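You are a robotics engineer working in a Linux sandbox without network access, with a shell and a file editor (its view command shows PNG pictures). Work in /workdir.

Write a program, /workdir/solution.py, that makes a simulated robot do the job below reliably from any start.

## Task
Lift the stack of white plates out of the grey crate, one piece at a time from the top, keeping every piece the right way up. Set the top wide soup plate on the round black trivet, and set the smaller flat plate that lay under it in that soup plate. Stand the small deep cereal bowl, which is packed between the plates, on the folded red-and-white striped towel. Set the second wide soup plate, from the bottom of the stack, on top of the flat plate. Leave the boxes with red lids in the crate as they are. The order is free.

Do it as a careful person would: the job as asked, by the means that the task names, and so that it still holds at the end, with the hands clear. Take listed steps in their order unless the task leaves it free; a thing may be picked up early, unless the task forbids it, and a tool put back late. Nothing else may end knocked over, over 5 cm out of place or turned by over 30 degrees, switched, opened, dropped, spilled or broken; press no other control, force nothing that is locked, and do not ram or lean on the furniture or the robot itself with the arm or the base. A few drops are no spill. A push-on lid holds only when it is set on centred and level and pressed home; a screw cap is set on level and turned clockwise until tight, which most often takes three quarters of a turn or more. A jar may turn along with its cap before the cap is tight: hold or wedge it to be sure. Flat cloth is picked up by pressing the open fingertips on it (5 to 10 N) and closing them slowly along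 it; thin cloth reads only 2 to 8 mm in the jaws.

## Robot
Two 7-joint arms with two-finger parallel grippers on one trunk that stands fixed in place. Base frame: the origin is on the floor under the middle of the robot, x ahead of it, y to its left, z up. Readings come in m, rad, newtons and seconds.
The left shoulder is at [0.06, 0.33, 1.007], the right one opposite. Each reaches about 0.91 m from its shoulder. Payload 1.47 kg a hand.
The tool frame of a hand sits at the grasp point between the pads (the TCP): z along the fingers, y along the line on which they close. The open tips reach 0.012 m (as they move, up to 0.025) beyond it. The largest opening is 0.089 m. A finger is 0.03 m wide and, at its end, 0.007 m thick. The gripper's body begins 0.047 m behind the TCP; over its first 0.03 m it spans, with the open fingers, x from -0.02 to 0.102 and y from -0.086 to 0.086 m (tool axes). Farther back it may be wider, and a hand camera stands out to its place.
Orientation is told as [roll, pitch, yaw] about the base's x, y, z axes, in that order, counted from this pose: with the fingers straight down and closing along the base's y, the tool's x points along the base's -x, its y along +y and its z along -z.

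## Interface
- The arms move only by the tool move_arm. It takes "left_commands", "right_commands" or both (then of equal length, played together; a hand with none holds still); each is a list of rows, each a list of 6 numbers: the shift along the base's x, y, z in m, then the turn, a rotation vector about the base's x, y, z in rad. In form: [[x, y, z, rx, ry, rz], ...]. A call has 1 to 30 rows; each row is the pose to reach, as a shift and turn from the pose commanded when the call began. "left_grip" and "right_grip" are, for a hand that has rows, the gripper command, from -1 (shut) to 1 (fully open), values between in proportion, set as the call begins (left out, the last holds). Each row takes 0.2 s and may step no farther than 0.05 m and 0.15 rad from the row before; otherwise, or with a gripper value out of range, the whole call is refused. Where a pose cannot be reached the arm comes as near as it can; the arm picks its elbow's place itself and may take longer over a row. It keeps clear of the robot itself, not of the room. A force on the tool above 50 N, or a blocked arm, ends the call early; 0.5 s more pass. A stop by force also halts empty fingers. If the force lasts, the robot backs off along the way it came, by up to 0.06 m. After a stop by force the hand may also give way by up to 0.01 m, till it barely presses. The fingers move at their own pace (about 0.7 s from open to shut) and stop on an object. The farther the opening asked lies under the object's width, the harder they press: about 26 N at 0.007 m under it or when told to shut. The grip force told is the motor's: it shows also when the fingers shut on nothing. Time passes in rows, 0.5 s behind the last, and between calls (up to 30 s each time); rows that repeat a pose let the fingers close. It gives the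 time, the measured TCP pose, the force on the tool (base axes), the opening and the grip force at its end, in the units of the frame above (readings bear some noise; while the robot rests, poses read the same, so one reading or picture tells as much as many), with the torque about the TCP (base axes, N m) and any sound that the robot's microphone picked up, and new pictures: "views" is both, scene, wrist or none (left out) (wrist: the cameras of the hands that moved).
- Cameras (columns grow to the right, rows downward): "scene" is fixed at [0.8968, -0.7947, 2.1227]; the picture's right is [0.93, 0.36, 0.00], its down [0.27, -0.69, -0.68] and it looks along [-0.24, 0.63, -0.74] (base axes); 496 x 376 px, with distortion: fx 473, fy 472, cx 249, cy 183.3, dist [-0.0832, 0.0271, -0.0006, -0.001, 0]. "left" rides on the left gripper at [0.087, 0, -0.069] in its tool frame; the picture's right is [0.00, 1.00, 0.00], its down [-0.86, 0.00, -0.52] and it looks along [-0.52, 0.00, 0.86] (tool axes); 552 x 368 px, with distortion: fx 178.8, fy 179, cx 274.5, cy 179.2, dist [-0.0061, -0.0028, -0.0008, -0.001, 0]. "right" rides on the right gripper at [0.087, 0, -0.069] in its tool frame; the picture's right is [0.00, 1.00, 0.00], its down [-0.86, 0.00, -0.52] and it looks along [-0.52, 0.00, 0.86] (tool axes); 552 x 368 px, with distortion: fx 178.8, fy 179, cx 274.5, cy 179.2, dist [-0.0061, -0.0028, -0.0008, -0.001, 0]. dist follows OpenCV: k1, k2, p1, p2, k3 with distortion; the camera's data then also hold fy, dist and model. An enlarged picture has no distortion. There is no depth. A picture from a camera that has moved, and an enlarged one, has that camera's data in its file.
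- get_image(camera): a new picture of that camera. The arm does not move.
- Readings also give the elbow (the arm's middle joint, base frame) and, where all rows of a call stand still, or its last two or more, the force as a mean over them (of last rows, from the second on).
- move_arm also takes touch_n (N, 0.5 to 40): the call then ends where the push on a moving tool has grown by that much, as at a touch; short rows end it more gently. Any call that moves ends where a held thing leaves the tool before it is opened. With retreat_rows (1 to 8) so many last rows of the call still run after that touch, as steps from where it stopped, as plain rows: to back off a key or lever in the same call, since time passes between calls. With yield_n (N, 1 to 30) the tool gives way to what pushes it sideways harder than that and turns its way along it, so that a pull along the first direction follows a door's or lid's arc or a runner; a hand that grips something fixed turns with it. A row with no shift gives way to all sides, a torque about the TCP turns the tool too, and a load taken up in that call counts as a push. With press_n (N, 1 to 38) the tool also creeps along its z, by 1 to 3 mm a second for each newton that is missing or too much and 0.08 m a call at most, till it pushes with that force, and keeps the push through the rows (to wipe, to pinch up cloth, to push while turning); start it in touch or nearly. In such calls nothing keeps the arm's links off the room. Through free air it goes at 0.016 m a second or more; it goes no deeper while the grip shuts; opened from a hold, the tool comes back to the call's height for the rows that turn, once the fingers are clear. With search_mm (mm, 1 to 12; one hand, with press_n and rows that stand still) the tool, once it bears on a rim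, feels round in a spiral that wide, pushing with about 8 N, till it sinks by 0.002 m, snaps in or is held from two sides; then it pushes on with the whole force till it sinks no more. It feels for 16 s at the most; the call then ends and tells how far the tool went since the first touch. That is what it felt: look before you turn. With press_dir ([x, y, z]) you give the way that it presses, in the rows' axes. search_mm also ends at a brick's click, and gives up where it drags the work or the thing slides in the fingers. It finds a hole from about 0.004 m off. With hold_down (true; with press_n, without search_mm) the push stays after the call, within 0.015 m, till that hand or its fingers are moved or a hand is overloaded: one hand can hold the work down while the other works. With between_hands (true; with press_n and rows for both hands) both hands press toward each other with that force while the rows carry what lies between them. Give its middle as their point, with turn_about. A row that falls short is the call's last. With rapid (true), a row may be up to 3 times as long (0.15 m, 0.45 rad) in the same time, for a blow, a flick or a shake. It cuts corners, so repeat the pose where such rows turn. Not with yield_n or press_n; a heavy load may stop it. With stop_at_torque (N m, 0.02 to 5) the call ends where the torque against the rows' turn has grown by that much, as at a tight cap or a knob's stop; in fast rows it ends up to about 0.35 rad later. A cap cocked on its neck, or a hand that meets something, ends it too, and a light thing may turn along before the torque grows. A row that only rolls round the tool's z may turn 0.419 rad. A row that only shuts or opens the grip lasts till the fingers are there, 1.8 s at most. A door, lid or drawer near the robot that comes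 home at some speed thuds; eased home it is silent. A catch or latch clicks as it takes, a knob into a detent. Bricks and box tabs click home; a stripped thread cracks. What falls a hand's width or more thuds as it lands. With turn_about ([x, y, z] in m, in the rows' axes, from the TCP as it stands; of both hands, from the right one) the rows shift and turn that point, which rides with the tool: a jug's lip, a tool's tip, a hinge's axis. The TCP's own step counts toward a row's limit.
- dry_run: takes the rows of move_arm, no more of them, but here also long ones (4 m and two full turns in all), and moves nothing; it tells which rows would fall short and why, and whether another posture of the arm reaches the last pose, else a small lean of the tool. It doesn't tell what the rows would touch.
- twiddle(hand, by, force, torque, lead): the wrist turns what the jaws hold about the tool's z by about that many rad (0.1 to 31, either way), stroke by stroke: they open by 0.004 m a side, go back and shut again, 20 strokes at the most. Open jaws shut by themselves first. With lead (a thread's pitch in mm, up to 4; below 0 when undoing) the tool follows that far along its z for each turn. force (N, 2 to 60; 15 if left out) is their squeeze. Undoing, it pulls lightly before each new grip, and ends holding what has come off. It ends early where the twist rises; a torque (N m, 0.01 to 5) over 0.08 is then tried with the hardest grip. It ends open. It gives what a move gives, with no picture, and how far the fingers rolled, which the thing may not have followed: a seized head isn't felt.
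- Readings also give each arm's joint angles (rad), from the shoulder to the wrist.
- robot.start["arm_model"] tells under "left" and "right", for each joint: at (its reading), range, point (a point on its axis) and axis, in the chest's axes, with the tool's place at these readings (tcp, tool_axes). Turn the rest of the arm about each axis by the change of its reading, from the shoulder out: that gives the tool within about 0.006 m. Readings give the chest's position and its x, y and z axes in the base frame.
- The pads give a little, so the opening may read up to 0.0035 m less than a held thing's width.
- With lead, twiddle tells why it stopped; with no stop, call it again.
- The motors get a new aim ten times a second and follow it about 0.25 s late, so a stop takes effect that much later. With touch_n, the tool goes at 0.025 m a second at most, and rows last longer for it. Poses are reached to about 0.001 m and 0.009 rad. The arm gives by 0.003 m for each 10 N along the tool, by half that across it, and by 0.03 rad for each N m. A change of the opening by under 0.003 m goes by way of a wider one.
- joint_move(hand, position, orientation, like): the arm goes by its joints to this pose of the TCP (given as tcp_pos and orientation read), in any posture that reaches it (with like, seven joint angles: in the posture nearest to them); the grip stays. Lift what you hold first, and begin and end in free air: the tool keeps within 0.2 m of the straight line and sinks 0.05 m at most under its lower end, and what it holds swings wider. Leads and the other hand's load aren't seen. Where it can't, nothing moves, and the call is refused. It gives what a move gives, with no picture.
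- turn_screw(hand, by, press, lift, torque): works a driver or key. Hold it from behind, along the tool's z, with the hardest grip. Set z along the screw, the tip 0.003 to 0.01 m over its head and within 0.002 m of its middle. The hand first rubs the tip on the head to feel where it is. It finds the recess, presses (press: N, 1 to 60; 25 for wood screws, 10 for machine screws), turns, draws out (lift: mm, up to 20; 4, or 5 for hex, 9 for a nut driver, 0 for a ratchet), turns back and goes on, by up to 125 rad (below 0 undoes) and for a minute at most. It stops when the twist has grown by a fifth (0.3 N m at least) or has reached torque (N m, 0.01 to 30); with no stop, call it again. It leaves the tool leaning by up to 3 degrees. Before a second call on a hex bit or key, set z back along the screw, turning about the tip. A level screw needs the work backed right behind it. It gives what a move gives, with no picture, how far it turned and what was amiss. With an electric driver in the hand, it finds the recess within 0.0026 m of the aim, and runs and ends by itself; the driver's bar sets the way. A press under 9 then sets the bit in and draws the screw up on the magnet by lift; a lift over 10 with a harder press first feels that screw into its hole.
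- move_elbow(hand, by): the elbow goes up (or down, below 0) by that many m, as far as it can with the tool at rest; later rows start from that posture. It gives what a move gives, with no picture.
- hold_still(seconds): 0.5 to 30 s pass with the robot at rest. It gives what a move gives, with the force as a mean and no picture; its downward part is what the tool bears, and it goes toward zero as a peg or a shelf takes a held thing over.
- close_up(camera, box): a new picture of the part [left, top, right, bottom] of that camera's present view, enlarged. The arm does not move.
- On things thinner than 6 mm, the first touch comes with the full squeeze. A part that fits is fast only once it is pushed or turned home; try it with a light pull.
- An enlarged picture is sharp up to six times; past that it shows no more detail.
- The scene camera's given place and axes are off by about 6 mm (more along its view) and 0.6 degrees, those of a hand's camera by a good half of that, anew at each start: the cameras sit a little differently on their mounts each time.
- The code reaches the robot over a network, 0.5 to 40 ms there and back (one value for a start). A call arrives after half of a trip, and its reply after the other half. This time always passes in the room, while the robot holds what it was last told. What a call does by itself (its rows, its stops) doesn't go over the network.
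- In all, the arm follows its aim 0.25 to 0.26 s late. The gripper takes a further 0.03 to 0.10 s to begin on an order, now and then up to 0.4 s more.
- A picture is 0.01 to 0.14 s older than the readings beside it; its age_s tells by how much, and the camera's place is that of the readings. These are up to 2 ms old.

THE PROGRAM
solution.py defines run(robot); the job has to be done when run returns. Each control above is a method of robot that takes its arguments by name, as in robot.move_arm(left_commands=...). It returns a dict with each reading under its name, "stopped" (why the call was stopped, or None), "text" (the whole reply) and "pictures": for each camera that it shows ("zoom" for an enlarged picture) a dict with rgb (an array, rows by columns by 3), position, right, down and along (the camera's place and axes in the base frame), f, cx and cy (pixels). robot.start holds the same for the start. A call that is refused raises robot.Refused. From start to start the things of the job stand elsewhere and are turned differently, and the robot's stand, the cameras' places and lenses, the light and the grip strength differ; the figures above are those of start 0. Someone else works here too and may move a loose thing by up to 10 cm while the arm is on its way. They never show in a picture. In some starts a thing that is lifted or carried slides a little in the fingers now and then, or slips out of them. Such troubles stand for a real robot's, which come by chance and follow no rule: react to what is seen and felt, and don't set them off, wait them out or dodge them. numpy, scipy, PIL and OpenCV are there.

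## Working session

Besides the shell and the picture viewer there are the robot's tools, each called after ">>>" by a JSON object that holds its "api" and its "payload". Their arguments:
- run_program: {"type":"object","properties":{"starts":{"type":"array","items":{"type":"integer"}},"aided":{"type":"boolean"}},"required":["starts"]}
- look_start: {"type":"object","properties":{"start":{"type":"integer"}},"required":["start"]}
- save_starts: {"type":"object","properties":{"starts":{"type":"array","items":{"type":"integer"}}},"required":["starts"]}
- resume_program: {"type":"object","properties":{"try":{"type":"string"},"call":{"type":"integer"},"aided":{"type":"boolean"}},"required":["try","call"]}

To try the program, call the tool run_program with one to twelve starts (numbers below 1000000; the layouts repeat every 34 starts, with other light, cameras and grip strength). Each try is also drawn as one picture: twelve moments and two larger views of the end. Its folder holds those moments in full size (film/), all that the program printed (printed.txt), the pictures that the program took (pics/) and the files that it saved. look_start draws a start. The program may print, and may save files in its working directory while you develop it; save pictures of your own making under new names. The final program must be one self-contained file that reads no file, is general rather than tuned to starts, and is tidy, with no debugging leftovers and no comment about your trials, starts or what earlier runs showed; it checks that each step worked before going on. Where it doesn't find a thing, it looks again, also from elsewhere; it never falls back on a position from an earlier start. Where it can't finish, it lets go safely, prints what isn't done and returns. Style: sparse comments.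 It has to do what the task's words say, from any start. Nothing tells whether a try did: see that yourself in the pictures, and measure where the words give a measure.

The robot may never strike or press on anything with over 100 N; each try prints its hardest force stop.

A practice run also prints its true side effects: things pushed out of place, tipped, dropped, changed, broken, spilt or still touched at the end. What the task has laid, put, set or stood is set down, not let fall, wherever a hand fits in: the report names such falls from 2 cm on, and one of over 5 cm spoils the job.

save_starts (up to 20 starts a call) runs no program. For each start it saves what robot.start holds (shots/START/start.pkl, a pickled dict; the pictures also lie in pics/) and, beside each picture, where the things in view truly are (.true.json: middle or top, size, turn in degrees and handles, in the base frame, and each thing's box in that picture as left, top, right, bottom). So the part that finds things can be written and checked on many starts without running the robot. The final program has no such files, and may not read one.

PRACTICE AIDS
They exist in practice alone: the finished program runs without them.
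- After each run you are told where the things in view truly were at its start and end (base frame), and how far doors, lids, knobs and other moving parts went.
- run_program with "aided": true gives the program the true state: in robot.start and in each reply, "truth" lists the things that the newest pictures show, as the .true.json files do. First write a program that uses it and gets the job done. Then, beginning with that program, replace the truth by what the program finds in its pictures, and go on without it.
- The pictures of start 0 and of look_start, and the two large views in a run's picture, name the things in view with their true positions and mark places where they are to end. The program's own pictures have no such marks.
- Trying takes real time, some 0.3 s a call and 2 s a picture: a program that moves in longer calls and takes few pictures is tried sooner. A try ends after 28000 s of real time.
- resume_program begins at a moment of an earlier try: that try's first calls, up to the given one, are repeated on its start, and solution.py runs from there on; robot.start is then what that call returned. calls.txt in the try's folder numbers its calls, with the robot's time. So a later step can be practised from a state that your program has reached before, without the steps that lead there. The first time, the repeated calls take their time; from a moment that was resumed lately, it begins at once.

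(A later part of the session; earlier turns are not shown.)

View /workdir/view/a.png

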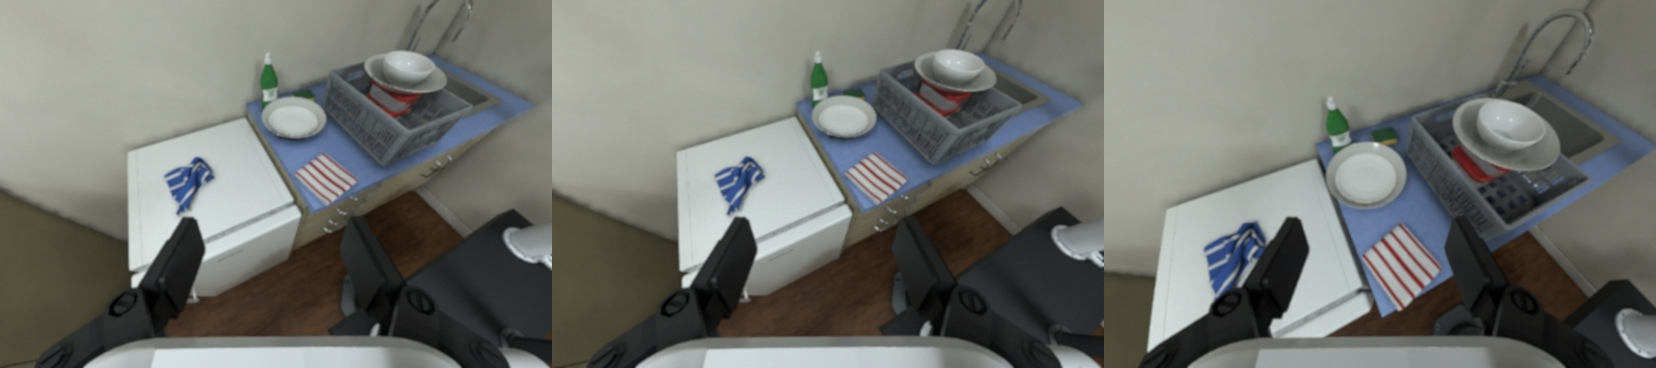

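```bash
cd /workdir; ls; sed -n 1,420p job.py
```

```text
__pycache__
aided.py
ba.pkl
ba.py
dev.py
ev.py
ev2.py
ev3.py
ev4.py
ev5.py
fc.pkl
fcal.py
fcal2.py
job.py
kin.py
lib0.py
mont.py
pics
reach.py
runs
sheet.py
shots
slides.py
solution.py
start0
summ.py
view
vis.py
wrap.py
"""Unpack the crate: plates onto the trivet with the left hand, the bowl onto the towel with the right."""
from dataclasses import dataclass, field

import cv2
import numpy as np
from scipy.spatial.transform import Rotation

rad = np.radians
UP = np.array([0.0, 0.0, 1.0])
LEVEL = np.array([1.0, 1.0, 0.0])
FINGERS_DOWN = np.diag([-1.0, 1.0, -1.0])

COUNTER = 0.91
MAT_TOP = COUNTER + 0.018
CRATE_SIZE = (0.40, 0.30)
CRATE_TOP = COUNTER + 0.17
TRIVET_RADIUS = 0.09
WORK_AREA = np.array([0.8, 0.05, COUNTER])

OPEN = 0.0888
TIP = 0.0247
REACH = 0.625


class Retry(Exception):
    """A step went wrong, but can be begun again."""


class NotFound(Exception):
    """A thing is not to be seen from any side."""


# ---------------------------------------------------------------- geometry

def unit(v):
    return v / np.maximum(np.linalg.norm(v, axis=-1, keepdims=True), 1e-12)


def turn(vector):
    return Rotation.from_rotvec(vector).as_matrix()


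def heading(angle):
    return np.array([np.cos(angle), np.sin(angle), 0.0])


def apart(a, b):
    return np.linalg.norm((a - b) * LEVEL)


@dataclass
class Pose:
    at: np.ndarray
    axes: np.ndarray = field(default_factory=lambda: np.eye(3))

    def __matmul__(self, other):
        return Pose(self.place(other.at), self.axes @ other.axes)

    def __add__(self, shift):
        return Pose(self.at + shift, self.axes)

    def inverse(self):
        return Pose(-self.at @ self.axes, self.axes.T)

    def place(self, points):
        return self.at + np.asarray(points) @ self.axes.T

    def way_to(self, other):
        return np.r_[other.at - self.at, Rotation.from_matrix(other.axes @ self.axes.T).as_rotvec()]

    @property
    def z(self):
        return self.axes[:, 2]

    @property
    def tilt(self):
        return np.arccos(min(self.z[2], 1.0))


def wall_axes(azimuth, slope):
    """Down along a wall that falls toward the middle, and its normal on the inner side."""
    out = heading(azimuth)
    return -np.cos(slope) * out - np.sin(slope) * UP, -np.sin(slope) * out + np.cos(slope) * UP


def tool_axes(y, z):
    return np.column_stack([np.cross(y, z), y, z])


def lookout(camera, bearing, down):
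    """Hand pose that puts its camera there, looking that way (degrees)."""
    z, _ = wall_axes(rad(bearing + 180), rad(down - 31))
    axes = tool_axes(heading(rad(bearing - 90)), z)
    return Pose(np.array(camera) - axes @ (0.087, 0, -0.069), axes)


@dataclass
class Block:
    """An obstacle on the counter: a box with rounded upright edges, its pose at the top."""
    pose: Pose
    radius: float
    half: tuple = (0.0, 0.0)

    def clearance(self, centres, radii):
        local = self.pose.inverse().place(centres)
        side = np.abs(local[:, :2]) - self.half
        side = np.linalg.norm(np.maximum(side, 0), axis=1) + np.minimum(side.max(1), 0) - self.radius
        outside = np.hypot(np.maximum(side, 0), np.maximum(local[:, 2], 0))
        return (outside + np.minimum(np.maximum(side, local[:, 2]), 0) - radii).min()


# ---------------------------------------------------------------- vision

def sample(image, uv):
    rows = uv.reshape(-1, uv.shape[-2], 2).astype(np.float32)
    found = cv2.remap(image, rows, None, cv2.INTER_LINEAR, borderMode=cv2.BORDER_REPLICATE)
    return found.reshape(uv.shape[:-1] + image.shape[2:])


class View:
    """A picture with its camera."""

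    def __init__(self, picture):
        axes = np.column_stack([picture['right'], picture['down'], picture['along']])
        self.pose = Pose(np.array(picture['position'], float), axes)
        self.focal = np.array([picture['f'], picture.get('fy', picture['f'])], float)
        self.centre = np.array([picture['cx'], picture['cy']], float)
        self.dist = picture.get('dist', (0, 0, 0, 0, 0))
        self.rgb = cv2.GaussianBlur(picture['rgb'].astype(np.float32), (0, 0), 0.8)
        grey = self.rgb.mean(2)
        self.light = np.log(grey + 0.3 * grey.mean())
        self.slope = np.dstack([cv2.Scharr(self.light, -1, 1, 0), cv2.Scharr(self.light, -1, 0, 1)]) / 32
        self.free = np.pad(np.ones(np.subtract(grey.shape, 6), np.uint8), 3)

    def project(self, points):
        local = (points - self.pose.at) @ self.pose.axes
        x, y = np.moveaxis(np.clip(local[..., :2] / np.maximum(local[..., 2:], 1e-3), -2, 2), -1, 0)
        k1, k2, p1, p2, k3 = self.dist
        r2 = x * x + y * y
        k = 1 + r2 * (k1 + r2 * (k2 + r2 * k3))
        return self.centre + self.focal * np.stack([x * k + 2 * p1 * x * y + p2 * (r2 + 2 * x * x),
                                                    y * k + p1 * (r2 + 2 * y * y) + 2 * p2 * x * y], -1)

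    def hide(self, points):
        """Leave out what lies behind the convex hull of these points."""
        hull = cv2.convexHull(np.round(self.project(points)).astype(np.int32))
        cv2.fillConvexPoly(self.free, hull, 0)
        cv2.polylines(self.free, [hull], True, 0, 4)

    def trace(self, outline, pose):
        """Pixels of an outline, the directions to its darker side, and pixels per metre."""
        points = pose.place(outline.points)
        uv = self.project(points)
        along = unit(self.project(pose.place(outline.points + 1e-4 * outline.tangents)) - uv)
        side = np.sign((self.pose.at - pose.at) @ pose.z) if outline.flat else 1
        out = side * along[:, ::-1] * (-1, 1)
        scale = self.focal[0] / np.maximum((points - self.pose.at) @ self.pose.z, 0.02)
        return uv + out * scale[:, None] * outline.bead, out, np.median(scale)

    def edges(self, uv, out, reach):
        """For each pixel: how far along out the picture darkens, and how far to trust that (0 to 1)."""
        steps = np.arange(-reach, reach + 0.1, 0.5)
        line = uv[:, None] + steps[:, None] * out[:, None]
        slope = sample(self.slope, line)
        fall = -(slope * out[:, None]).sum(-1)
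        fall[(fall < 0.9 * np.linalg.norm(slope, axis=-1)) | (sample(self.free, line) == 0)] = 0
        inner = fall[:, 1:-1]
        peak = (inner >= fall[:, :-2]) & (inner > fall[:, 2:])
        best = 1 + np.argmax(peak * np.sqrt(inner) * (1 - 0.6 * (steps[1:-1] / reach) ** 2), 1)
        rows = np.arange(len(uv))
        a, b, c = (fall[rows, best + k] for k in (-1, 0, 1))
        offset = steps[best] + 0.25 * np.clip((a - c) / np.minimum(a - 2 * b + c, -1e-9), -1, 1)
        return offset, peak[rows, best - 1] * b * b / (b * b + 0.012 ** 2) / (1 + (2.5 * offset / reach) ** 2)

    def share(self, outline, pose, reach=3):
        """How much of the outline's unhidden part shows as an edge."""
        uv, out, _ = self.trace(outline, pose)
        return self.edges(uv, out, reach)[1].sum() / max(sample(self.free, uv).sum(), 0.45 * len(uv))


@dataclass
class Outline:
    """Edge points, brighter on the left of their tangents; bead is the radius of a rounded edge."""
    points: np.ndarray
    tangents: np.ndarray
    bead: float = 0.0
    flat: bool = True


def ring(radius, sign=1, bead=0.0):
    out = np.array([heading(a) for a in np.arange(120) * np.pi / 60])
    return Outline((radius - bead) * out, sign * np.cross(UP, out), bead)


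def straight_edges(ends, flat=True):
    points = [np.linspace(a, b, 20)[2:-2] for a, b in ends]
    return Outline(np.vstack(points), np.vstack([unit(np.gradient(p, axis=0)) for p in points]), flat=flat)


def crate_outline():
    ends = []
    for inset, order in ((0.0, 1), (0.01, -1)):
        corners = np.array([[1, 1, 0], [-1, 1, 0], [-1, -1, 0], [1, -1, 0]])[::order]
        corners = corners * np.r_[np.divide(CRATE_SIZE, 2) - inset, 0]
        ends += zip(corners, np.roll(corners, -1, 0))
    return straight_edges(ends)


def finger_outline():
    """Silhouette edges of the open fingers, in the tool frame."""
    one = np.array([[(-12.5, 0.3, 12), (12.5, 0.3, 12)], [(-15.2, 0.3, -23), (-15.2, 0.3, 10)],
                    [(15.3, 7.2, 10.5), (15.3, 7.2, -4.5)], [(15.3, 3.2, 10.9), (15.3, 6.5, 10.9)]])
    one = one / 1000 + (0, OPEN / 2, 0)
    return straight_edges([*one, *(one * (1, -1, 1))[:, ::-1]], flat=False)


def plane(centre, span, z, step):
    ticks = np.arange(-round(span / step), round(span / step) + 1) * step
    x, y = np.meshgrid(centre[0] + ticks, centre[1] + ticks)
    return np.dstack([x, y, np.full_like(x, z)])


def search(views, outline, centre, span, heights, yaw=0.0, count=3, step=0.003):
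    """The level poses within span of centre where the outline matches best, as (score, pose)."""
    axes = turn(yaw * UP)
    points, inward = outline.points @ axes.T, np.cross(UP, outline.tangents @ axes.T)
    half = int(abs(points).max() / step) + 2
    kernel = np.zeros((2 * half + 1, 2 * half + 1, 2), np.float32)
    np.add.at(kernel, tuple(np.round(points[:, 1::-1] / step).astype(int).T + half), inward[:, :2] / len(points))
    places, scores = [], []
    for z in heights:
        grid = plane(centre, span + half * step, z, step)
        total = 0
        for view in views:
            uv = view.project(grid)
            top = sample(view.light, uv)
            slope = np.dstack([cv2.Sobel(top, -1, 1, 0), cv2.Sobel(top, -1, 0, 1)]) / 8
            slope *= (sample(view.free, uv) / (np.linalg.norm(slope, axis=2) + 0.015))[..., None]
            match = sum(cv2.filter2D(slope[..., k], -1, kernel[..., k]) for k in (0, 1))
            total = total + (match + cv2.dilate(match, np.ones((3, 3)))) / (2 * len(views))
        places.append(grid[half:-half, half:-half])
        scores.append(total[half:-half, half:-half])
    places, scores = np.reshape(places, (-1, 3)), np.ravel(scores)
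    found = []
    for _ in range(count):
        best = scores.argmax()
        found.append((scores[best], Pose(places[best], axes)))
        scores[np.linalg.norm(places - places[best], axis=1) < 0.03] = -1
    return found


LOOSE = (0.02, 0.02, 0.02, 0.08, 0.08, 0.001)
LYING = (0.02, 0.02, 0.002, 0.001, 0.001, 0.05)


def fit(views, outline, pose, spread=LOOSE, first=0.008):
    """Snap an outline onto the edges near it; spread tells how freely it may shift and turn."""
    def moved(x):
        return Pose(pose.at + x[:3], turn(x[3:]) @ pose.axes)

    x = np.zeros(6)
    for reach in np.geomspace(first, 0.001, 7):
        normal = np.diag(np.power(spread, -2.0))
        pull = -normal @ x
        for view in views:
            uv, out, scale = view.trace(outline, moved(x))
            offset, trust = view.edges(uv, out, np.ceil(max(3, reach * scale)))
            moves = np.array([((view.trace(outline, moved(x + 1e-5 * k))[0] - uv) * out).sum(1) / 1e-5
                              for k in np.eye(6)])
            normal += (moves * trust) @ moves.T
            pull += (moves * trust) @ offset
        x += np.linalg.solve(normal, pull)
    return moved(x)


def share(views, outline, pose):
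    return np.mean([view.share(outline, pose) for view in views])


def best_fit(views, outline, seeds, least, **options):
    """The fit that the views bear out best, or None if under least."""
    fits = [fit(views, outline, seed, **options) for seed in seeds]
    shares = [share(views, outline, pose) for pose in fits]
    return fits[np.argmax(shares)] if fits and max(shares) >= least else None


def find_rim(views, outline, centre, span, heights, others=()):
    """The best rim near centre that is none of the others, or None."""
    def new(pose):
        return all(np.linalg.norm(pose.at - other.at) > 0.01 for other in others)

    seeds = [pose for _, pose in search(views, outline, centre, span, heights) if new(pose)]
    rim = best_fit(views, outline, seeds, 0.55)
    if rim is None:
        askew = [Pose(seed.at, turn(0.2 * heading(a))) for seed in seeds for a in np.arange(6) * np.pi / 3]
        rim = best_fit(views, outline, askew, 0.5, first=0.02)
    return rim if rim and new(rim) else None


def find_trivet(view, centre, span):
    outline = ring(TRIVET_RADIUS, -1)
    seeds = [pose for _, pose in search([view], outline, centre, span, [MAT_TOP - 0.002])]
    return best_fit([view], outline, seeds, 0.6, spread=LYING)


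def find_crate(views, centre):
    outline = crate_outline()
    found = [search(views, outline, centre, 0.1, [CRATE_TOP], yaw, 1)[0] for yaw in rad(np.arange(-90, 90, 3))]
    return best_fit(views, outline, [max(found, key=lambda f: f[0])[1]], 0.3, spread=LYING)


def find_towel(view, centre, span, least=0.45):
    """The middle of the patch of thin red stripes on white, or None."""
    step = 0.003
    grid = plane(centre, span + 0.1, MAT_TOP, step)
    uv = view.project(grid)
    red, green, blue = np.moveaxis(sample(view.rgb, uv) + 5, -1, 0)
    free = sample(view.free, uv)
    stripes = cv2.morphologyEx(np.log(red / green), cv2.MORPH_TOPHAT, np.ones((9, 9))) > 0.17
    stripes &= (red > 1.2 * blue) & (cv2.dilate(green, np.ones((9, 9))) > 1.3 * green)
    patch = cv2.morphologyEx(stripes * free, cv2.MORPH_CLOSE, np.ones((15, 15)))
    disc = cv2.getStructuringElement(cv2.MORPH_ELLIPSE, (55, 55)).astype(np.float32)
    score = cv2.filter2D(free * (1.5 * patch - 0.5), -1, disc / disc.sum())
    if score.max() < least:
        return None
    return Pose(grid[score > score.max() - 0.01].mean(0))


def find_bottle(view):
    """The green bottle as an obstacle, from where its foot meets the counter; None if there is none."""
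    red, green, blue = np.moveaxis(view.rgb, -1, 0)
    mask = (green > 1.3 * np.maximum(red, blue) + 4) * view.free
    grid = plane(WORK_AREA, 0.7, COUNTER + 0.013, 0.003)
    count, labels, stats, _ = cv2.connectedComponentsWithStats(sample(mask, view.project(grid)))
    areas = stats[1:, cv2.CC_STAT_AREA]
    if count < 2 or areas.max() < 300:
        return None
    away = unit((grid[labels == 1 + areas.argmax()].mean(0) - view.pose.at) * LEVEL)
    points = grid[np.isin(labels, 1 + np.flatnonzero(areas > 60))] - view.pose.at * LEVEL
    depth = (points @ away)[abs(points @ np.cross(UP, away)) < 0.02].min()
    return Block(Pose(view.pose.at * LEVEL + (depth + 0.028) * away + (COUNTER + 0.225) * UP), 0.032)


# ---------------------------------------------------------------- the crockery

@dataclass
class Ware:
    radius: float
    height: float    # of the rim over the foot
    foot: float      # radius
    slope: float     # of the wall under the rim
    lip: float       # from the rim to the middle of that wall, along its normal
    bite: float      # how far the fingertips go past the rim
    opening: float
    under: float     # room left under the wall on the way in
    thickness: float

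    def __post_init__(self):
        self.outline = ring(self.radius, bead=0.0015)

    def grip(self, azimuth, skew=0.0, bite=None):
        """Hand pose that pinches the wall, in the frame of the rim."""
        down, normal = wall_axes(azimuth, self.slope)
        z = np.cos(skew) * down - np.sin(skew) * np.cross(UP, heading(azimuth))
        axes = tool_axes(normal, z)
        if skew and axes[2, 0] < 0:
            axes = tool_axes(-normal, z)
        edge = (self.radius - 0.0015) * heading(azimuth) + self.lip * normal
        return Pose(edge + ((bite or self.bite) - 0.014) * down - (TIP - 0.014) * z, axes)

    def body(self, rim):
        return rim.place(np.vstack([self.outline.points * 1.03, ring(self.foot).points - self.height * UP]))


SOUP = Ware(0.128, 0.046, 0.052, rad(35.5), 0.0017, 0.035, 0.028, 0.009, 0.004)
FLAT = Ware(0.100, 0.019, 0.060, rad(23.0), -0.001, 0.022, 0.024, 0.008, 0.004)
BOWL = Ware(0.075, 0.066, 0.035, rad(76.0), 0.0007, 0.031, 0.034, 0.0105, 0.013)


@dataclass
class Piece:
    name: str
    ware: Ware
    rim: Pose = None
    done: bool = False

    def block(self):
        return Block(Pose(self.rim.at), self.ware.radius)


# ---------------------------------------------------------------- the arms

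# Spheres round the hand in the tool frame: x, y, z, radius.
HAND = np.array([[0, .018, -.03, .02], [0, -.018, -.03, .02], [0, .047, -.055, .022], [0, -.047, -.055, .022],
                 [0, .02, -.095, .042], [0, -.02, -.095, .042], [0, 0, -.14, .045], [0, 0, -.19, .05],
                 [0, 0, -.25, .06], [.087, 0, -.078, .03]])


class Arm:
    def __init__(self, robot, side, lookouts, posture):
        self.robot, self.side, self.lookouts, self.posture = robot, side, lookouts, posture
        start = robot.start
        self.shoulder = start['chest position'] + np.dot(start['arm_model'][side]['point'][0], start['chest axes'])
        self.camera_fix = Pose(np.zeros(3))
        self.holding = False
        self.read(start)

    def read(self, reply):
        axes = Rotation.from_euler('xyz', reply[f'{self.side}_orientation']).as_matrix() @ FINGERS_DOWN
        self.pose = Pose(np.array(reply[f'{self.side}_tcp_pos'], float), axes)
        self.width = reply[f'{self.side}_gripper_width']
        self.joints = np.array(reply[f'{self.side}_joint angles'])

    def send(self, rows, width=None, touch=None):
        options = {f'{self.side}_commands': np.asarray(rows, float).tolist()}
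        if width is not None:
            options[f'{self.side}_grip'] = float(np.clip(2 * width / OPEN - 1, -1, 1))
        if touch:
            options['touch_n'] = touch
        reply = self.robot.move_arm(**options)
```

```bash
cd /workdir; sed -n 420,830p job.py
```

```text
        reply = self.robot.move_arm(**options)
        self.read(reply)
        if self.holding and self.width < 0.0015:
            self.holding = False
            raise Retry('it slipped out of the fingers')
        return reply

    def move(self, goal, step=0.04, swing=0.12, width=None, touch=None):
        """Go straight to goal. With touch, tells whether something was felt on the way."""
        for _ in range(6):
            way = self.pose.way_to(goal)
            count = int(max(np.linalg.norm(way[:3]) / step, np.linalg.norm(way[3:]) / swing)) + 1
            reply = self.send(np.outer(np.arange(1, count + 1)[:30] / count, way), width, touch)
            if reply['stopped']:
                if touch:
                    return True
                raise Retry(f'the {self.side} arm was stopped: {reply["stopped"]}')
            way = self.pose.way_to(goal)
            if np.linalg.norm(way[:3]) < 0.005 and np.linalg.norm(way[3:]) < 0.04:
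                return False
        raise Retry(f'the {self.side} arm falls short')

    def grip(self, width, rows=1):
        self.send(np.zeros((rows, 6)), width)

    def look(self, box=None):
        if box is None:
            view = View(self.robot.get_image(camera=self.side)['pictures'][self.side])
        else:
            view = View(self.robot.close_up(camera=self.side, box=box)['pictures']['zoom'])
        view.pose = self.pose @ self.camera_fix @ self.pose.inverse() @ view.pose
        return view

    def see(self):
        """A picture with the hand itself left out."""
        view, w = self.look(), self.width / 2
        tip = TIP - 0.0125 * (self.width / OPEN) ** 3
        pad = [(x, y, z) for x in (-.015, .015) for y, z in ((w, tip), (w + .007, tip), (w, -.03), (w + .016, -.025))]
        link = [(x, y, z) for x in (-.015, .015) for y, z in ((w, -.02), (w + .02, -.02), (.008, -.06), (.07, -.055))]
        palm = [(.031, y, z) for y, z in ((.04, -.047), (-.04, -.047), (.06, -.07), (-.06, -.07))]
        for part in (pad, link, np.multiply(pad, (1, -1, 1)), np.multiply(link, (1, -1, 1)), palm):
            view.hide(self.pose.place(part))
        return view

    def unroll(self):
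        model = self.robot.start['arm_model'][self.side]
        axis = np.dot(model['axis'][6], self.robot.start['chest axes'])
        self.move(Pose(self.pose.at, turn(-model['at'][6] * axis) @ self.pose.axes), swing=0.14, width=OPEN)

    def calibrate(self):
        """Find how the camera truly sits, from the open fingers seen against the wall."""
        outline = finger_outline()
        for bearing, down in ((0, -4), (15, -12), (-15, 4)):
            self.move(lookout(self.lookouts[0].at + (-0.1, 0, 0.15), bearing, down))
            views = [self.look([166, 170, 386, 316])]
            seeds = [self.pose + self.pose.axes @ (x, 0, z) for x in (-.005, 0, .005) for z in (-.006, 0, .006)]
            seen = best_fit(views, outline, seeds, 0.75, spread=[0.004] * 3 + [0.005] * 3, first=0.006)
            if seen:
                self.camera_fix = seen.inverse() @ self.pose
                return
        print(f'The {self.side} camera could not be checked against the fingers.')

    def withdraw(self, index=0):
        """Rise clear of the counter and go to a lookout, with the arm in its usual posture."""
        if self.pose.at[2] < CRATE_TOP + 0.08:
            self.move(self.within_reach(self.pose + (CRATE_TOP + 0.1 - self.pose.at[2]) * UP))
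        goal = self.lookouts[index]
        self.move(goal)
        self.grip(OPEN)
        if index == 0 and abs(self.joints - self.posture).max() > 0.5:
            angles = Rotation.from_matrix(goal.axes @ FINGERS_DOWN).as_euler('xyz')
            try:
                self.read(self.robot.joint_move(hand=self.side, position=goal.at.tolist(),
                                                orientation=angles.tolist(), like=self.posture))
            except self.robot.Refused:
                pass

    def wrist(self, pose):
        way = pose.at - 0.247 * pose.z - self.shoulder
        return way - 0.076 * unit(way - (way @ pose.z) * pose.z)

    def overreach(self, pose):
        return max(0.0, np.linalg.norm(self.wrist(pose)) - REACH)

    def within_reach(self, pose):
        inward = unit((self.shoulder - pose.at) * LEVEL)
        for _ in range(30):
            if not self.overreach(pose):
                break
            pose = pose + 0.005 * inward
        return pose

    def clearance(self, pose, blocks):
        """Least distance from hand and forearm to the counter and the blocks."""
        wrist = self.wrist(pose)
        length, along = min(np.linalg.norm(wrist), 0.648), unit(wrist)
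        upper = (length ** 2 + 0.298 ** 2 - 0.351 ** 2) / (2 * length)
        elbow = upper * along + np.sqrt(max(0.298 ** 2 - upper ** 2, 0)) * unit(UP - along[2] * along)
        centres = np.vstack([pose.place(HAND[:, :3]), self.shoulder + np.linspace(wrist, elbow, 5)[:3]])
        radii = np.r_[HAND[:, 3], [0.06] * 3]
        return min([(centres[:, 2] - radii).min() - COUNTER] + [b.clearance(centres, radii) for b in blocks])

    def best_side(self, rim, grip_at, blocks, rise, preferred):
        """The azimuth on a rim that is reached best, and what speaks against it."""
        def cost(azimuth):
            pose = rim @ grip_at(azimuth)
            return (10 * self.overreach(pose + rise * UP) + 10 * max(0, 0.025 - self.clearance(pose, blocks))
                    + 0.05 * abs(azimuth - facing - preferred))

        facing = np.arctan2(*(self.shoulder - rim.at)[1::-1])
        return min((cost(a), a) for a in facing + rad(np.arange(-100, 101, 4)))[::-1]


# ---------------------------------------------------------------- the job

@dataclass
class Hold:
    """How a piece sits in the fingers."""
    arm: Arm
    ware: Ware
    azimuth: float
    skew: float
    bite: float
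    droop: float = 0.0

    def grip(self, azimuth):
        return self.ware.grip(azimuth, self.skew, self.bite)


class Job:
    def __init__(self, robot):
        self.left = Arm(robot, 'left', [lookout((0.42, 0.25, 1.42), -20, 50), lookout((0.31, 0.58, 1.43), -25, 56),
                                        lookout((0.52, 0.36, 1.45), -25, 58), lookout((0.45, 0.10, 1.48), 0, 55)],
                        [0.4, -0.88, -0.14, 2.41, 0.0, 0.38, -0.11])
        self.right = Arm(robot, 'right', [lookout((0.40, -0.40, 1.45), 35, 48), lookout((0.50, -0.45, 1.48), 40, 52)],
                         [0.59, -1.02, -0.57, 2.17, 0.22, 0.78, -0.72])
        self.top = Piece('the top soup plate', SOUP)
        self.flat = Piece('the flat plate', FLAT)
        self.bowl = Piece('the cereal bowl', BOWL)
        self.bottom = Piece('the second soup plate', SOUP)
        self.pieces = [self.top, self.flat, self.bowl, self.bottom]
        self.stack = self.crate = self.bottle = None

    # ------------------------------------------------------------ finding

    def lookouts(self, first=0):
        """Pairs of pictures from the two hands, each from another side."""
        for k in range(4):
            self.right.withdraw(k % 2)
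            self.left.withdraw((first + k) % 4)
            yield self.left.see(), self.right.see()

    def seek(self, name, finder, first=0):
        for views in self.lookouts(first):
            found = finder(views)
            if found:
                return found
        raise NotFound(f'{name} was not found')

    def survey(self):
        def stack_and_crate(views):
            heights = np.arange(CRATE_TOP, CRATE_TOP + 0.2, 0.005)
            rims = [fit(views, SOUP.outline, pose) for _, pose in search(views, SOUP.outline, WORK_AREA, 0.36, heights)]
            rims = sorted((r for r in rims if share(views, SOUP.outline, r) > 0.35), key=lambda r: r.at[2])
            if not rims or share(views, SOUP.outline, rims[-1]) < 0.5:
                return None
            self.top.rim, self.stack = rims[-1], rims[0].at
            self.bottle = find_bottle(views[0])
            return find_crate(views, self.stack)

        self.crate = Block(self.seek('the stack in its crate', stack_and_crate), 0.0, np.divide(CRATE_SIZE, 2))

    def locate(self, piece, first=0):
        """Look for a piece where it was last, then in the stack, then all over the counter."""
        outline = piece.ware.outline
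        others = [p.rim for p in self.pieces if p is not piece and p.ware is piece.ware and p.done]

        def finder(views):
            low = np.arange(0, 0.055, 0.005) + COUNTER + piece.ware.height
            high = np.arange(CRATE_TOP, (self.top.rim.at[2] if not self.top.done else self.ceiling) + 0.02, 0.005)
            tries = [(views, self.stack, 0.12, high), (views[:1], WORK_AREA, 0.45, low), (views[1:], WORK_AREA, 0.45, low)]
            if piece.rim and piece.rim.at[2] < CRATE_TOP:
                tries.insert(0, (views[:1], piece.rim.at, 0.12, low))
            elif piece.rim:
                tries.insert(0, (views, piece.rim.at, 0.12, piece.rim.at[2] + np.arange(-0.02, 0.021, 0.005)))
            for seen_in, centre, span, heights in tries:
                rim = find_rim(seen_in, outline, centre, span, heights, others)
                if rim:
                    return rim
            return None

        piece.rim = self.seek(piece.name, finder, first)

    def blocks(self, *without):
        placed = [p.block() for p in self.pieces if p.done and not any(p is w for w in without)]
        return [self.crate] + [self.bottle] * bool(self.bottle) + placed

    def find_support(self, piece, view, near):
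        """Pose of what the piece goes on: trivet, towel, or the rim of the soup plate on the trivet."""
        centre, span = (near.at, 0.13) if near else (WORK_AREA, 0.45)
        if piece is self.top:
            return find_trivet(view, centre, span)
        if piece is self.bowl:
            return find_towel(view, centre, span)
        rim = find_rim([view], SOUP.outline, centre, span, [MAT_TOP + SOUP.height])
        self.top.rim = rim or self.top.rim
        return rim

    def seat(self, piece, support):
        """Where the rim of the piece is to end."""
        if piece is self.flat or piece is self.bottom:
            return Pose(support.at + (-0.0155 if piece is self.flat else 0.0165) * UP)
        middle = support.at * LEVEL + (MAT_TOP + piece.ware.height) * UP
        blocks = self.blocks(piece, self.flat)

        def cost(spot):
            room = min(b.clearance(spot[None] * LEVEL, piece.ware.radius) for b in blocks)
            return apart(spot, middle) + 5 * max(0, 0.012 - room)

        return Pose(min(plane(middle, 0.022, middle[2], 0.002).reshape(-1, 3), key=cost))

    def measure(self, hold, views):
        """See how far the held piece has slid or sagged; gives its rim."""
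        ware, hand = hold.ware, hold.arm.pose
        seeds = []
        for bite in np.arange(0.006, hold.bite + 0.005, 0.004):
            level = hand @ ware.grip(0.0, hold.skew, bite).inverse()
            edge = Pose(ware.radius * heading(0.0) + bite * wall_axes(0.0, ware.slope)[0])
            for sag in rad(np.arange(-3, 43, 3)):
                seeds.append(level @ edge @ Pose(np.zeros(3), turn((0, -sag, 0))) @ edge.inverse())
        seeds.sort(key=lambda seed: -share(views, ware.outline, seed))
        rim = best_fit(views, ware.outline, seeds[:3], 0.3)
        if rim is None:
            return hand @ hold.grip(0.0).inverse()
        level = hand @ hold.grip(0.0).inverse()
        tips = hand.place((0, 0, TIP - 0.014)) - rim.at
        edge = rim.at + (ware.radius - 0.0015) * unit(tips - (tips @ rim.z) * rim.z)
        down = level.axes @ wall_axes(0.0, ware.slope)[0]
        hold.bite = float(np.clip((tips + rim.at - edge) @ down + 0.014, 0.005, ware.bite + 0.005))
        level = hand @ hold.grip(0.0).inverse()
        hold.droop = max(0.0, ware.body(level)[:, 2].min() - ware.body(rim)[:, 2].min())
        return rim

    # ------------------------------------------------------------ handling

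    def plan_hold(self, piece, seat):
        ware, blocks = piece.ware, self.blocks(piece)
        if piece is not self.bowl:
            preferred = rad(20 if piece is self.top else -20)
            azimuth, _ = self.left.best_side(piece.rim, ware.grip, blocks, 0.04, preferred)
            return Hold(self.left, ware, azimuth, 0.0, ware.bite)
        options = []
        for skew in rad(np.arange(25, 56, 5)):
            def grip_at(azimuth):
                return ware.grip(azimuth, skew)
            azimuth, here = self.right.best_side(piece.rim, grip_at, blocks, 0.07, rad(-30))
            _, there = self.right.best_side(seat, grip_at, blocks, 0.18, rad(-30))
            options.append((here + there + 0.1 * skew, azimuth, skew))
        return Hold(self.right, ware, *min(options)[1:], ware.bite)

    def pick(self, piece, hold):
        arm, ware = hold.arm, hold.ware

        def approach(back):
            down, normal = wall_axes(hold.azimuth, ware.slope)
            lift = (ware.opening - ware.thickness) / 2 - ware.under
            return piece.rim @ (hold.grip(hold.azimuth) + lift * normal + -back * down)

        above = approach(ware.bite + 0.05) + 0.04 * UP
        if above.at[2] < CRATE_TOP + 0.1:
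            arm.move(arm.within_reach(above + (CRATE_TOP + 0.15 - above.at[2]) * UP))
        arm.move(arm.within_reach(above), width=ware.opening)
        for back in (ware.bite + 0.015, ware.bite + 0.002):
            rim = best_fit([arm.see()], ware.outline, [piece.rim], 0.5, first=0.012)
            if rim is None or np.linalg.norm(rim.at - piece.rim.at) > 0.02:
                raise Retry('it is not where it was')
            piece.rim = rim
            arm.move(approach(back), step=0.02)
        if arm.move(approach(0), step=0.005, touch=3.5) and np.linalg.norm(approach(0).at - arm.pose.at) > 0.008:
            arm.move(approach(ware.bite + 0.03), step=0.01)
            raise Retry('the fingers met something on the way in')
        arm.grip(ware.thickness + 0.008)
        arm.grip(0.0, rows=3)
        if not 0.002 < arm.width < ware.thickness + 0.006:
            self.let_go(hold)
            raise Retry('the fingers did not close on the rim')
        arm.holding = True

    def lift(self, piece, hold, insist):
        """Lift the piece a little; if it slides, put it back for a new grip."""
        arm = hold.arm
        arm.move(arm.pose + 0.035 * UP, step=0.008)
        rim = self.measure(hold, [self.left.see(), self.right.see()])
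        if not insist and (hold.bite < hold.ware.bite - 0.007 or hold.droop > 0.015):
            arm.move(piece.rim @ hold.grip(hold.azimuth), step=0.003, touch=5)
            self.let_go(hold)
            raise Retry('it slid in the fingers')
        return rim

    def carry(self, piece, hold, support):
        """Bring the piece over its support, which is looked at anew on the way. Gives the seat."""
        arm, nested = hold.arm, piece is self.flat or piece is self.bottom
        tilt = rad(11 if piece is self.flat else 6 if nested else 0)
        blocks = self.blocks(piece, self.flat, *[self.top] * nested)
        height = max(piece.rim.at[2], CRATE_TOP + 0.04) + 0.12

        def tilted(azimuth):
            return Pose(np.zeros(3), turn(tilt * np.cross(heading(azimuth), UP))) @ hold.grip(azimuth)

        arm.move(arm.within_reach(Pose(piece.rim.at * LEVEL + height * UP) @ tilted(hold.azimuth)), step=0.02)
        for rise in (0.27, 0.12, 0.12, 0.12):
            seat = self.seat(piece, support)
            hold.azimuth, _ = arm.best_side(seat, tilted, blocks, 0.15, rad(-28))
            goal = seat @ tilted(hold.azimuth) + (rise + hold.droop * (rise < 0.2)) * UP
            arm.move(arm.within_reach(goal), step=0.02)
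            views = [self.left.see(), self.right.see()]
            rim = self.measure(hold, views)
            views[0].hide(hold.ware.body(rim))
            seen = self.find_support(piece, views[0], support)
            moved = seen and apart(seen.at, support.at) > 0.012
            support = seen or support
            if rise < 0.2 and not moved:
                break
        seat = self.seat(piece, support)
        lean = (hold.ware.foot if piece is self.bottom else hold.ware.radius if nested else 0) * np.sin(tilt)
        return support, seat @ tilted(hold.azimuth) + lean * UP

    def set_down(self, hold, goal):
        arm = hold.arm
        arm.move(goal + (0.025 + hold.droop) * UP, step=0.02)
        for _ in range(4):
            touched = arm.move(goal + -0.022 * UP, step=0.003, touch=2.5)
            if not touched or arm.pose.at[2] < goal.at[2] + 0.008:
                break

    def let_go(self, hold):
        arm, ware = hold.arm, hold.ware
        arm.holding = False
        arm.grip(ware.thickness + 0.016, rows=2)
        down = (arm.pose @ hold.grip(0.0).inverse()).axes @ wall_axes(0.0, ware.slope)[0]
        arm.move(arm.pose + -(hold.bite + 0.02) * down, step=0.01)

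    def let_in(self, piece, hold, below):
        """Let a tilted plate down into the one below over the lower finger, and draw that out along the wall."""
        arm, out = hold.arm, heading(hold.azimuth)

        def finger(point, slope, width, behind=0.0):
            down, normal = wall_axes(hold.azimuth, slope)
            return Pose(point - (TIP - behind) * down + width / 2 * normal, tool_axes(normal, down))

        def over_wall(radius, gap):
            return below.at + radius * out + ((radius - SOUP.radius) * np.tan(SOUP.slope) + gap) * UP

        arm.holding = False
        edge = arm.pose.place((0, -arm.width / 2, TIP - hold.bite))
        arm.move(finger(edge, np.arcsin(-arm.pose.z[2]), 0.012, hold.bite), width=0.012)
        if piece is self.flat:
            arm.move(finger(edge - 0.003 * UP, rad(48), 0.012, hold.bite), swing=0.05)
            arm.move(finger(edge - 0.003 * UP, rad(48), 0.026, hold.bite), width=0.026)
            path = [(0.090, 0.017, 62, 0.026), (0.110, 0.017, 62, 0.026)]
        else:
            path = [(0.112, 0.020, 45, 0.016), (0.132, 0.018, 50, 0.016)]
        for radius, gap, slope, width in path:
            arm.move(finger(over_wall(radius, gap), rad(slope), width), step=0.003, swing=0.05, width=width)
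        arm.move(arm.pose + -0.03 * arm.pose.z, step=0.01)

    def shift(self, piece):
        """Bring one piece to its place, trying again where a step fails."""
        first = int(piece is self.bowl)
        support, trouble = None, 'it does not sit right'
        for attempt in range(7):
            try:
                self.locate(piece, first)
                if not (support and piece.rim.at[2] < CRATE_TOP):
                    support = self.seek('its place', lambda views: self.find_support(piece, views[0], None), first)
                seat = self.seat(piece, support)
                if np.linalg.norm(piece.rim.at - seat.at) < 0.025 and piece.rim.tilt < rad(10):
                    piece.done = True
                    return
                hold = self.plan_hold(piece, seat)
                if piece is self.bowl:
                    self.left.withdraw(1)
                self.pick(piece, hold)
                self.lift(piece, hold, insist=attempt >= 3)
                support, goal = self.carry(piece, hold, support)
                self.set_down(hold, goal)
                piece.rim = self.seat(piece, support)
                if piece is self.flat or piece is self.bottom:
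                    self.let_in(piece, hold, support)
                else:
                    self.let_go(hold)
            except Retry as error:
                trouble = str(error)
                print(f'{piece.name}: {trouble}')
        raise NotFound(trouble)

    def run(self):
        for arm in (self.right, self.left):
            arm.unroll()
            arm.move(arm.lookouts[0])
            arm.calibrate()
        self.survey()
        self.ceiling = self.top.rim.at[2]
        for piece in self.pieces:
            self.shift(piece)


def run(robot):
    Job(robot).run()
```

```bash
cd /workdir; cat wrap.py; cat kin.py; cat solution.py; ls runs
```

```text
"""development wrapper: runs job.py, logs calls and the truth (never passed on to the job)"""
import sys,pickle,inspect,time,traceback,numpy as np
sys.path.insert(0,'/workdir')
import job
np.set_printoptions(precision=3,suppress=True,linewidth=200)
NAMES=('striped soup bowl','side plate','cereal bowl','trivet','folded tea towel','dish soap','plastic crate','oblong box lid','square box lid')
class Proxy:
    def __init__(s,robot): s.robot=robot; s.start=robot.start; s.Refused=robot.Refused; s.log=[]; s.prev=set(); s.n=0; s.state=robot.start
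    def __getattr__(s,name):
        def call(**kw):
            who=[f.function for f in inspect.stack(0)[1:] if f.filename.endswith('job.py') and f.function not in('send','move','look','see','run','shift','<lambda>')]
            tag='<'.join(who[:2]); s.n+=1
            r=getattr(s.robot,name)(**kw)
            if 'clock' in r:
                s.state=r; h=kw.get('hand') or ('left' if 'left_commands' in kw else 'right')
                ex={k[:34]:str(v)[:70] for k,v in r.items() if 'joints allow' not in k and not k.startswith(('left_','right_','chest')) and k not in('text','truth','pictures','clock','stopped')}
                if ex or not tag.startswith(('withdraw','grip<withdraw','unroll','calibrate')) or name=='joint_move':
                    print(s.n,'%.0f'%r['clock'],h[0],tag if name=='move_arm' else name,r[h+'_tcp_pos'],'F',r[h+'_wrist_force'],'T%.2f'%np.linalg.norm(r[h+'_torque']),'w',r[h+'_gripper_width'],'q56',np.round(r[h+'_joint angles'][4:6],1),ex or '')
            if r.get('pictures'):
                s.log.append(dict(r,state=s.state,tag=tag,n=s.n,cam=kw.get('camera')))
                cur=set('%s %s t%s'%(t['name'][:8],t['centre'],t.get('tilt')) for t in r.get('truth') or [] if t['name'] in NAMES)
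                if cur-s.prev: print('      ',' | '.join(sorted(cur-s.prev)))
                s.prev|=cur
            return {k:v for k,v in r.items() if k!='truth'}
        return call
def spy(owner,name,show):
    f=getattr(owner,name)
    def g(*a,**k):
        r=f(*a,**k); t=show(a,r)
        if t: print('   ~',name,t)
        return r
    setattr(owner,name,g)
P=lambda p:'None' if p is None else '%s t%.0f'%(np.round(p.at,4).tolist(),np.degrees(p.tilt))
def run(robot):
    sys.stdout=open('trace.txt','w',buffering=1)
    spy(job,'best_fit',lambda a,r:P(r)+(' %s'%np.array([v.share(a[1],r) for v in a[0]]) if r else '')+' r%.3f'%np.linalg.norm(a[1].points[0]))
    spy(job,'find_towel',lambda a,r:P(r)); spy(job,'find_bottle',lambda a,r:r and P(r.pose))
    spy(job.Job,'measure',lambda a,r:'bite %.4f droop %.3f'%(a[1].bite,a[1].droop))
    spy(job.Job,'plan_hold',lambda a,r:'az %.0f skew %.0f'%(np.degrees(r.azimuth)%360,np.degrees(r.skew)))
    p=Proxy(robot)
    try: job.run(p)
    except Exception: traceback.print_exc(file=sys.stdout); raise
    finally: pickle.dump(p.log,open('log.pkl','wb'))
import numpy as np
from scipy.spatial.transform import Rotation as Rot
class Kin:
    def __init__(s,start,h):
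        m=start['arm_model'][h]; C=np.array(start['chest axes']).T; c=np.array(start['chest position'])
        s.at=np.array(m['at']); s.lo,s.hi=np.array(m['range']).T
        s.pt=np.array(m['point'])@C.T+c; s.ax=np.array(m['axis'])@C.T; s.ax/=np.linalg.norm(s.ax,axis=1)[:,None]
        s.tcp=C@m['tcp']+c; s.R=Rot.from_matrix(C@np.array(m['tool_axes']).T).as_matrix()
    def fk(s,q):
        Rs=Rot.from_rotvec(s.ax*(np.asarray(q)-s.at)[:,None]).as_matrix()
        R=np.eye(3); t=np.zeros(3); P=[];A=[]
        for i in range(7):
            P.append(R@s.pt[i]+t); A.append(R@s.ax[i])
            t=t+R@(s.pt[i]-Rs[i]@s.pt[i]); R=R@Rs[i]
        return R@s.tcp+t,R@s.R,np.array(P),np.array(A)
    def ik(s,p,R,q,n=60):
        q=np.array(q,float)
        for _ in range(n):
            t,Rt,P,A=s.fk(q); e=np.r_[p-t,0.25*Rot.from_matrix(R@Rt.T).as_rotvec()]
            if np.linalg.norm(e)<2e-4: break
            J=np.vstack([np.cross(A,t-P).T,0.25*A.T])
            dq=J.T@np.linalg.solve(J@J.T+1e-4*np.eye(6),e); dq*=min(1,0.3/np.abs(dq).max())
            q=np.clip(q+dq,s.lo+.03,s.hi-.03)
        return q,np.linalg.norm(e)
import sys; sys.path.insert(0,'/workdir')
from wrap import run
003_start1
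004_start1
005_start1
006_start1
007_start1
008_start1
009_start0
009_start12
009_start2
009_start9
010_start0
010_start12
010_start2
011_start0
011_start12
011_start2
012_start10
012_start12
012_start13
012_start3
012_start4
012_start5
012_start6
012_start7
012_start8
012_start9
013_start13
014_start1
```

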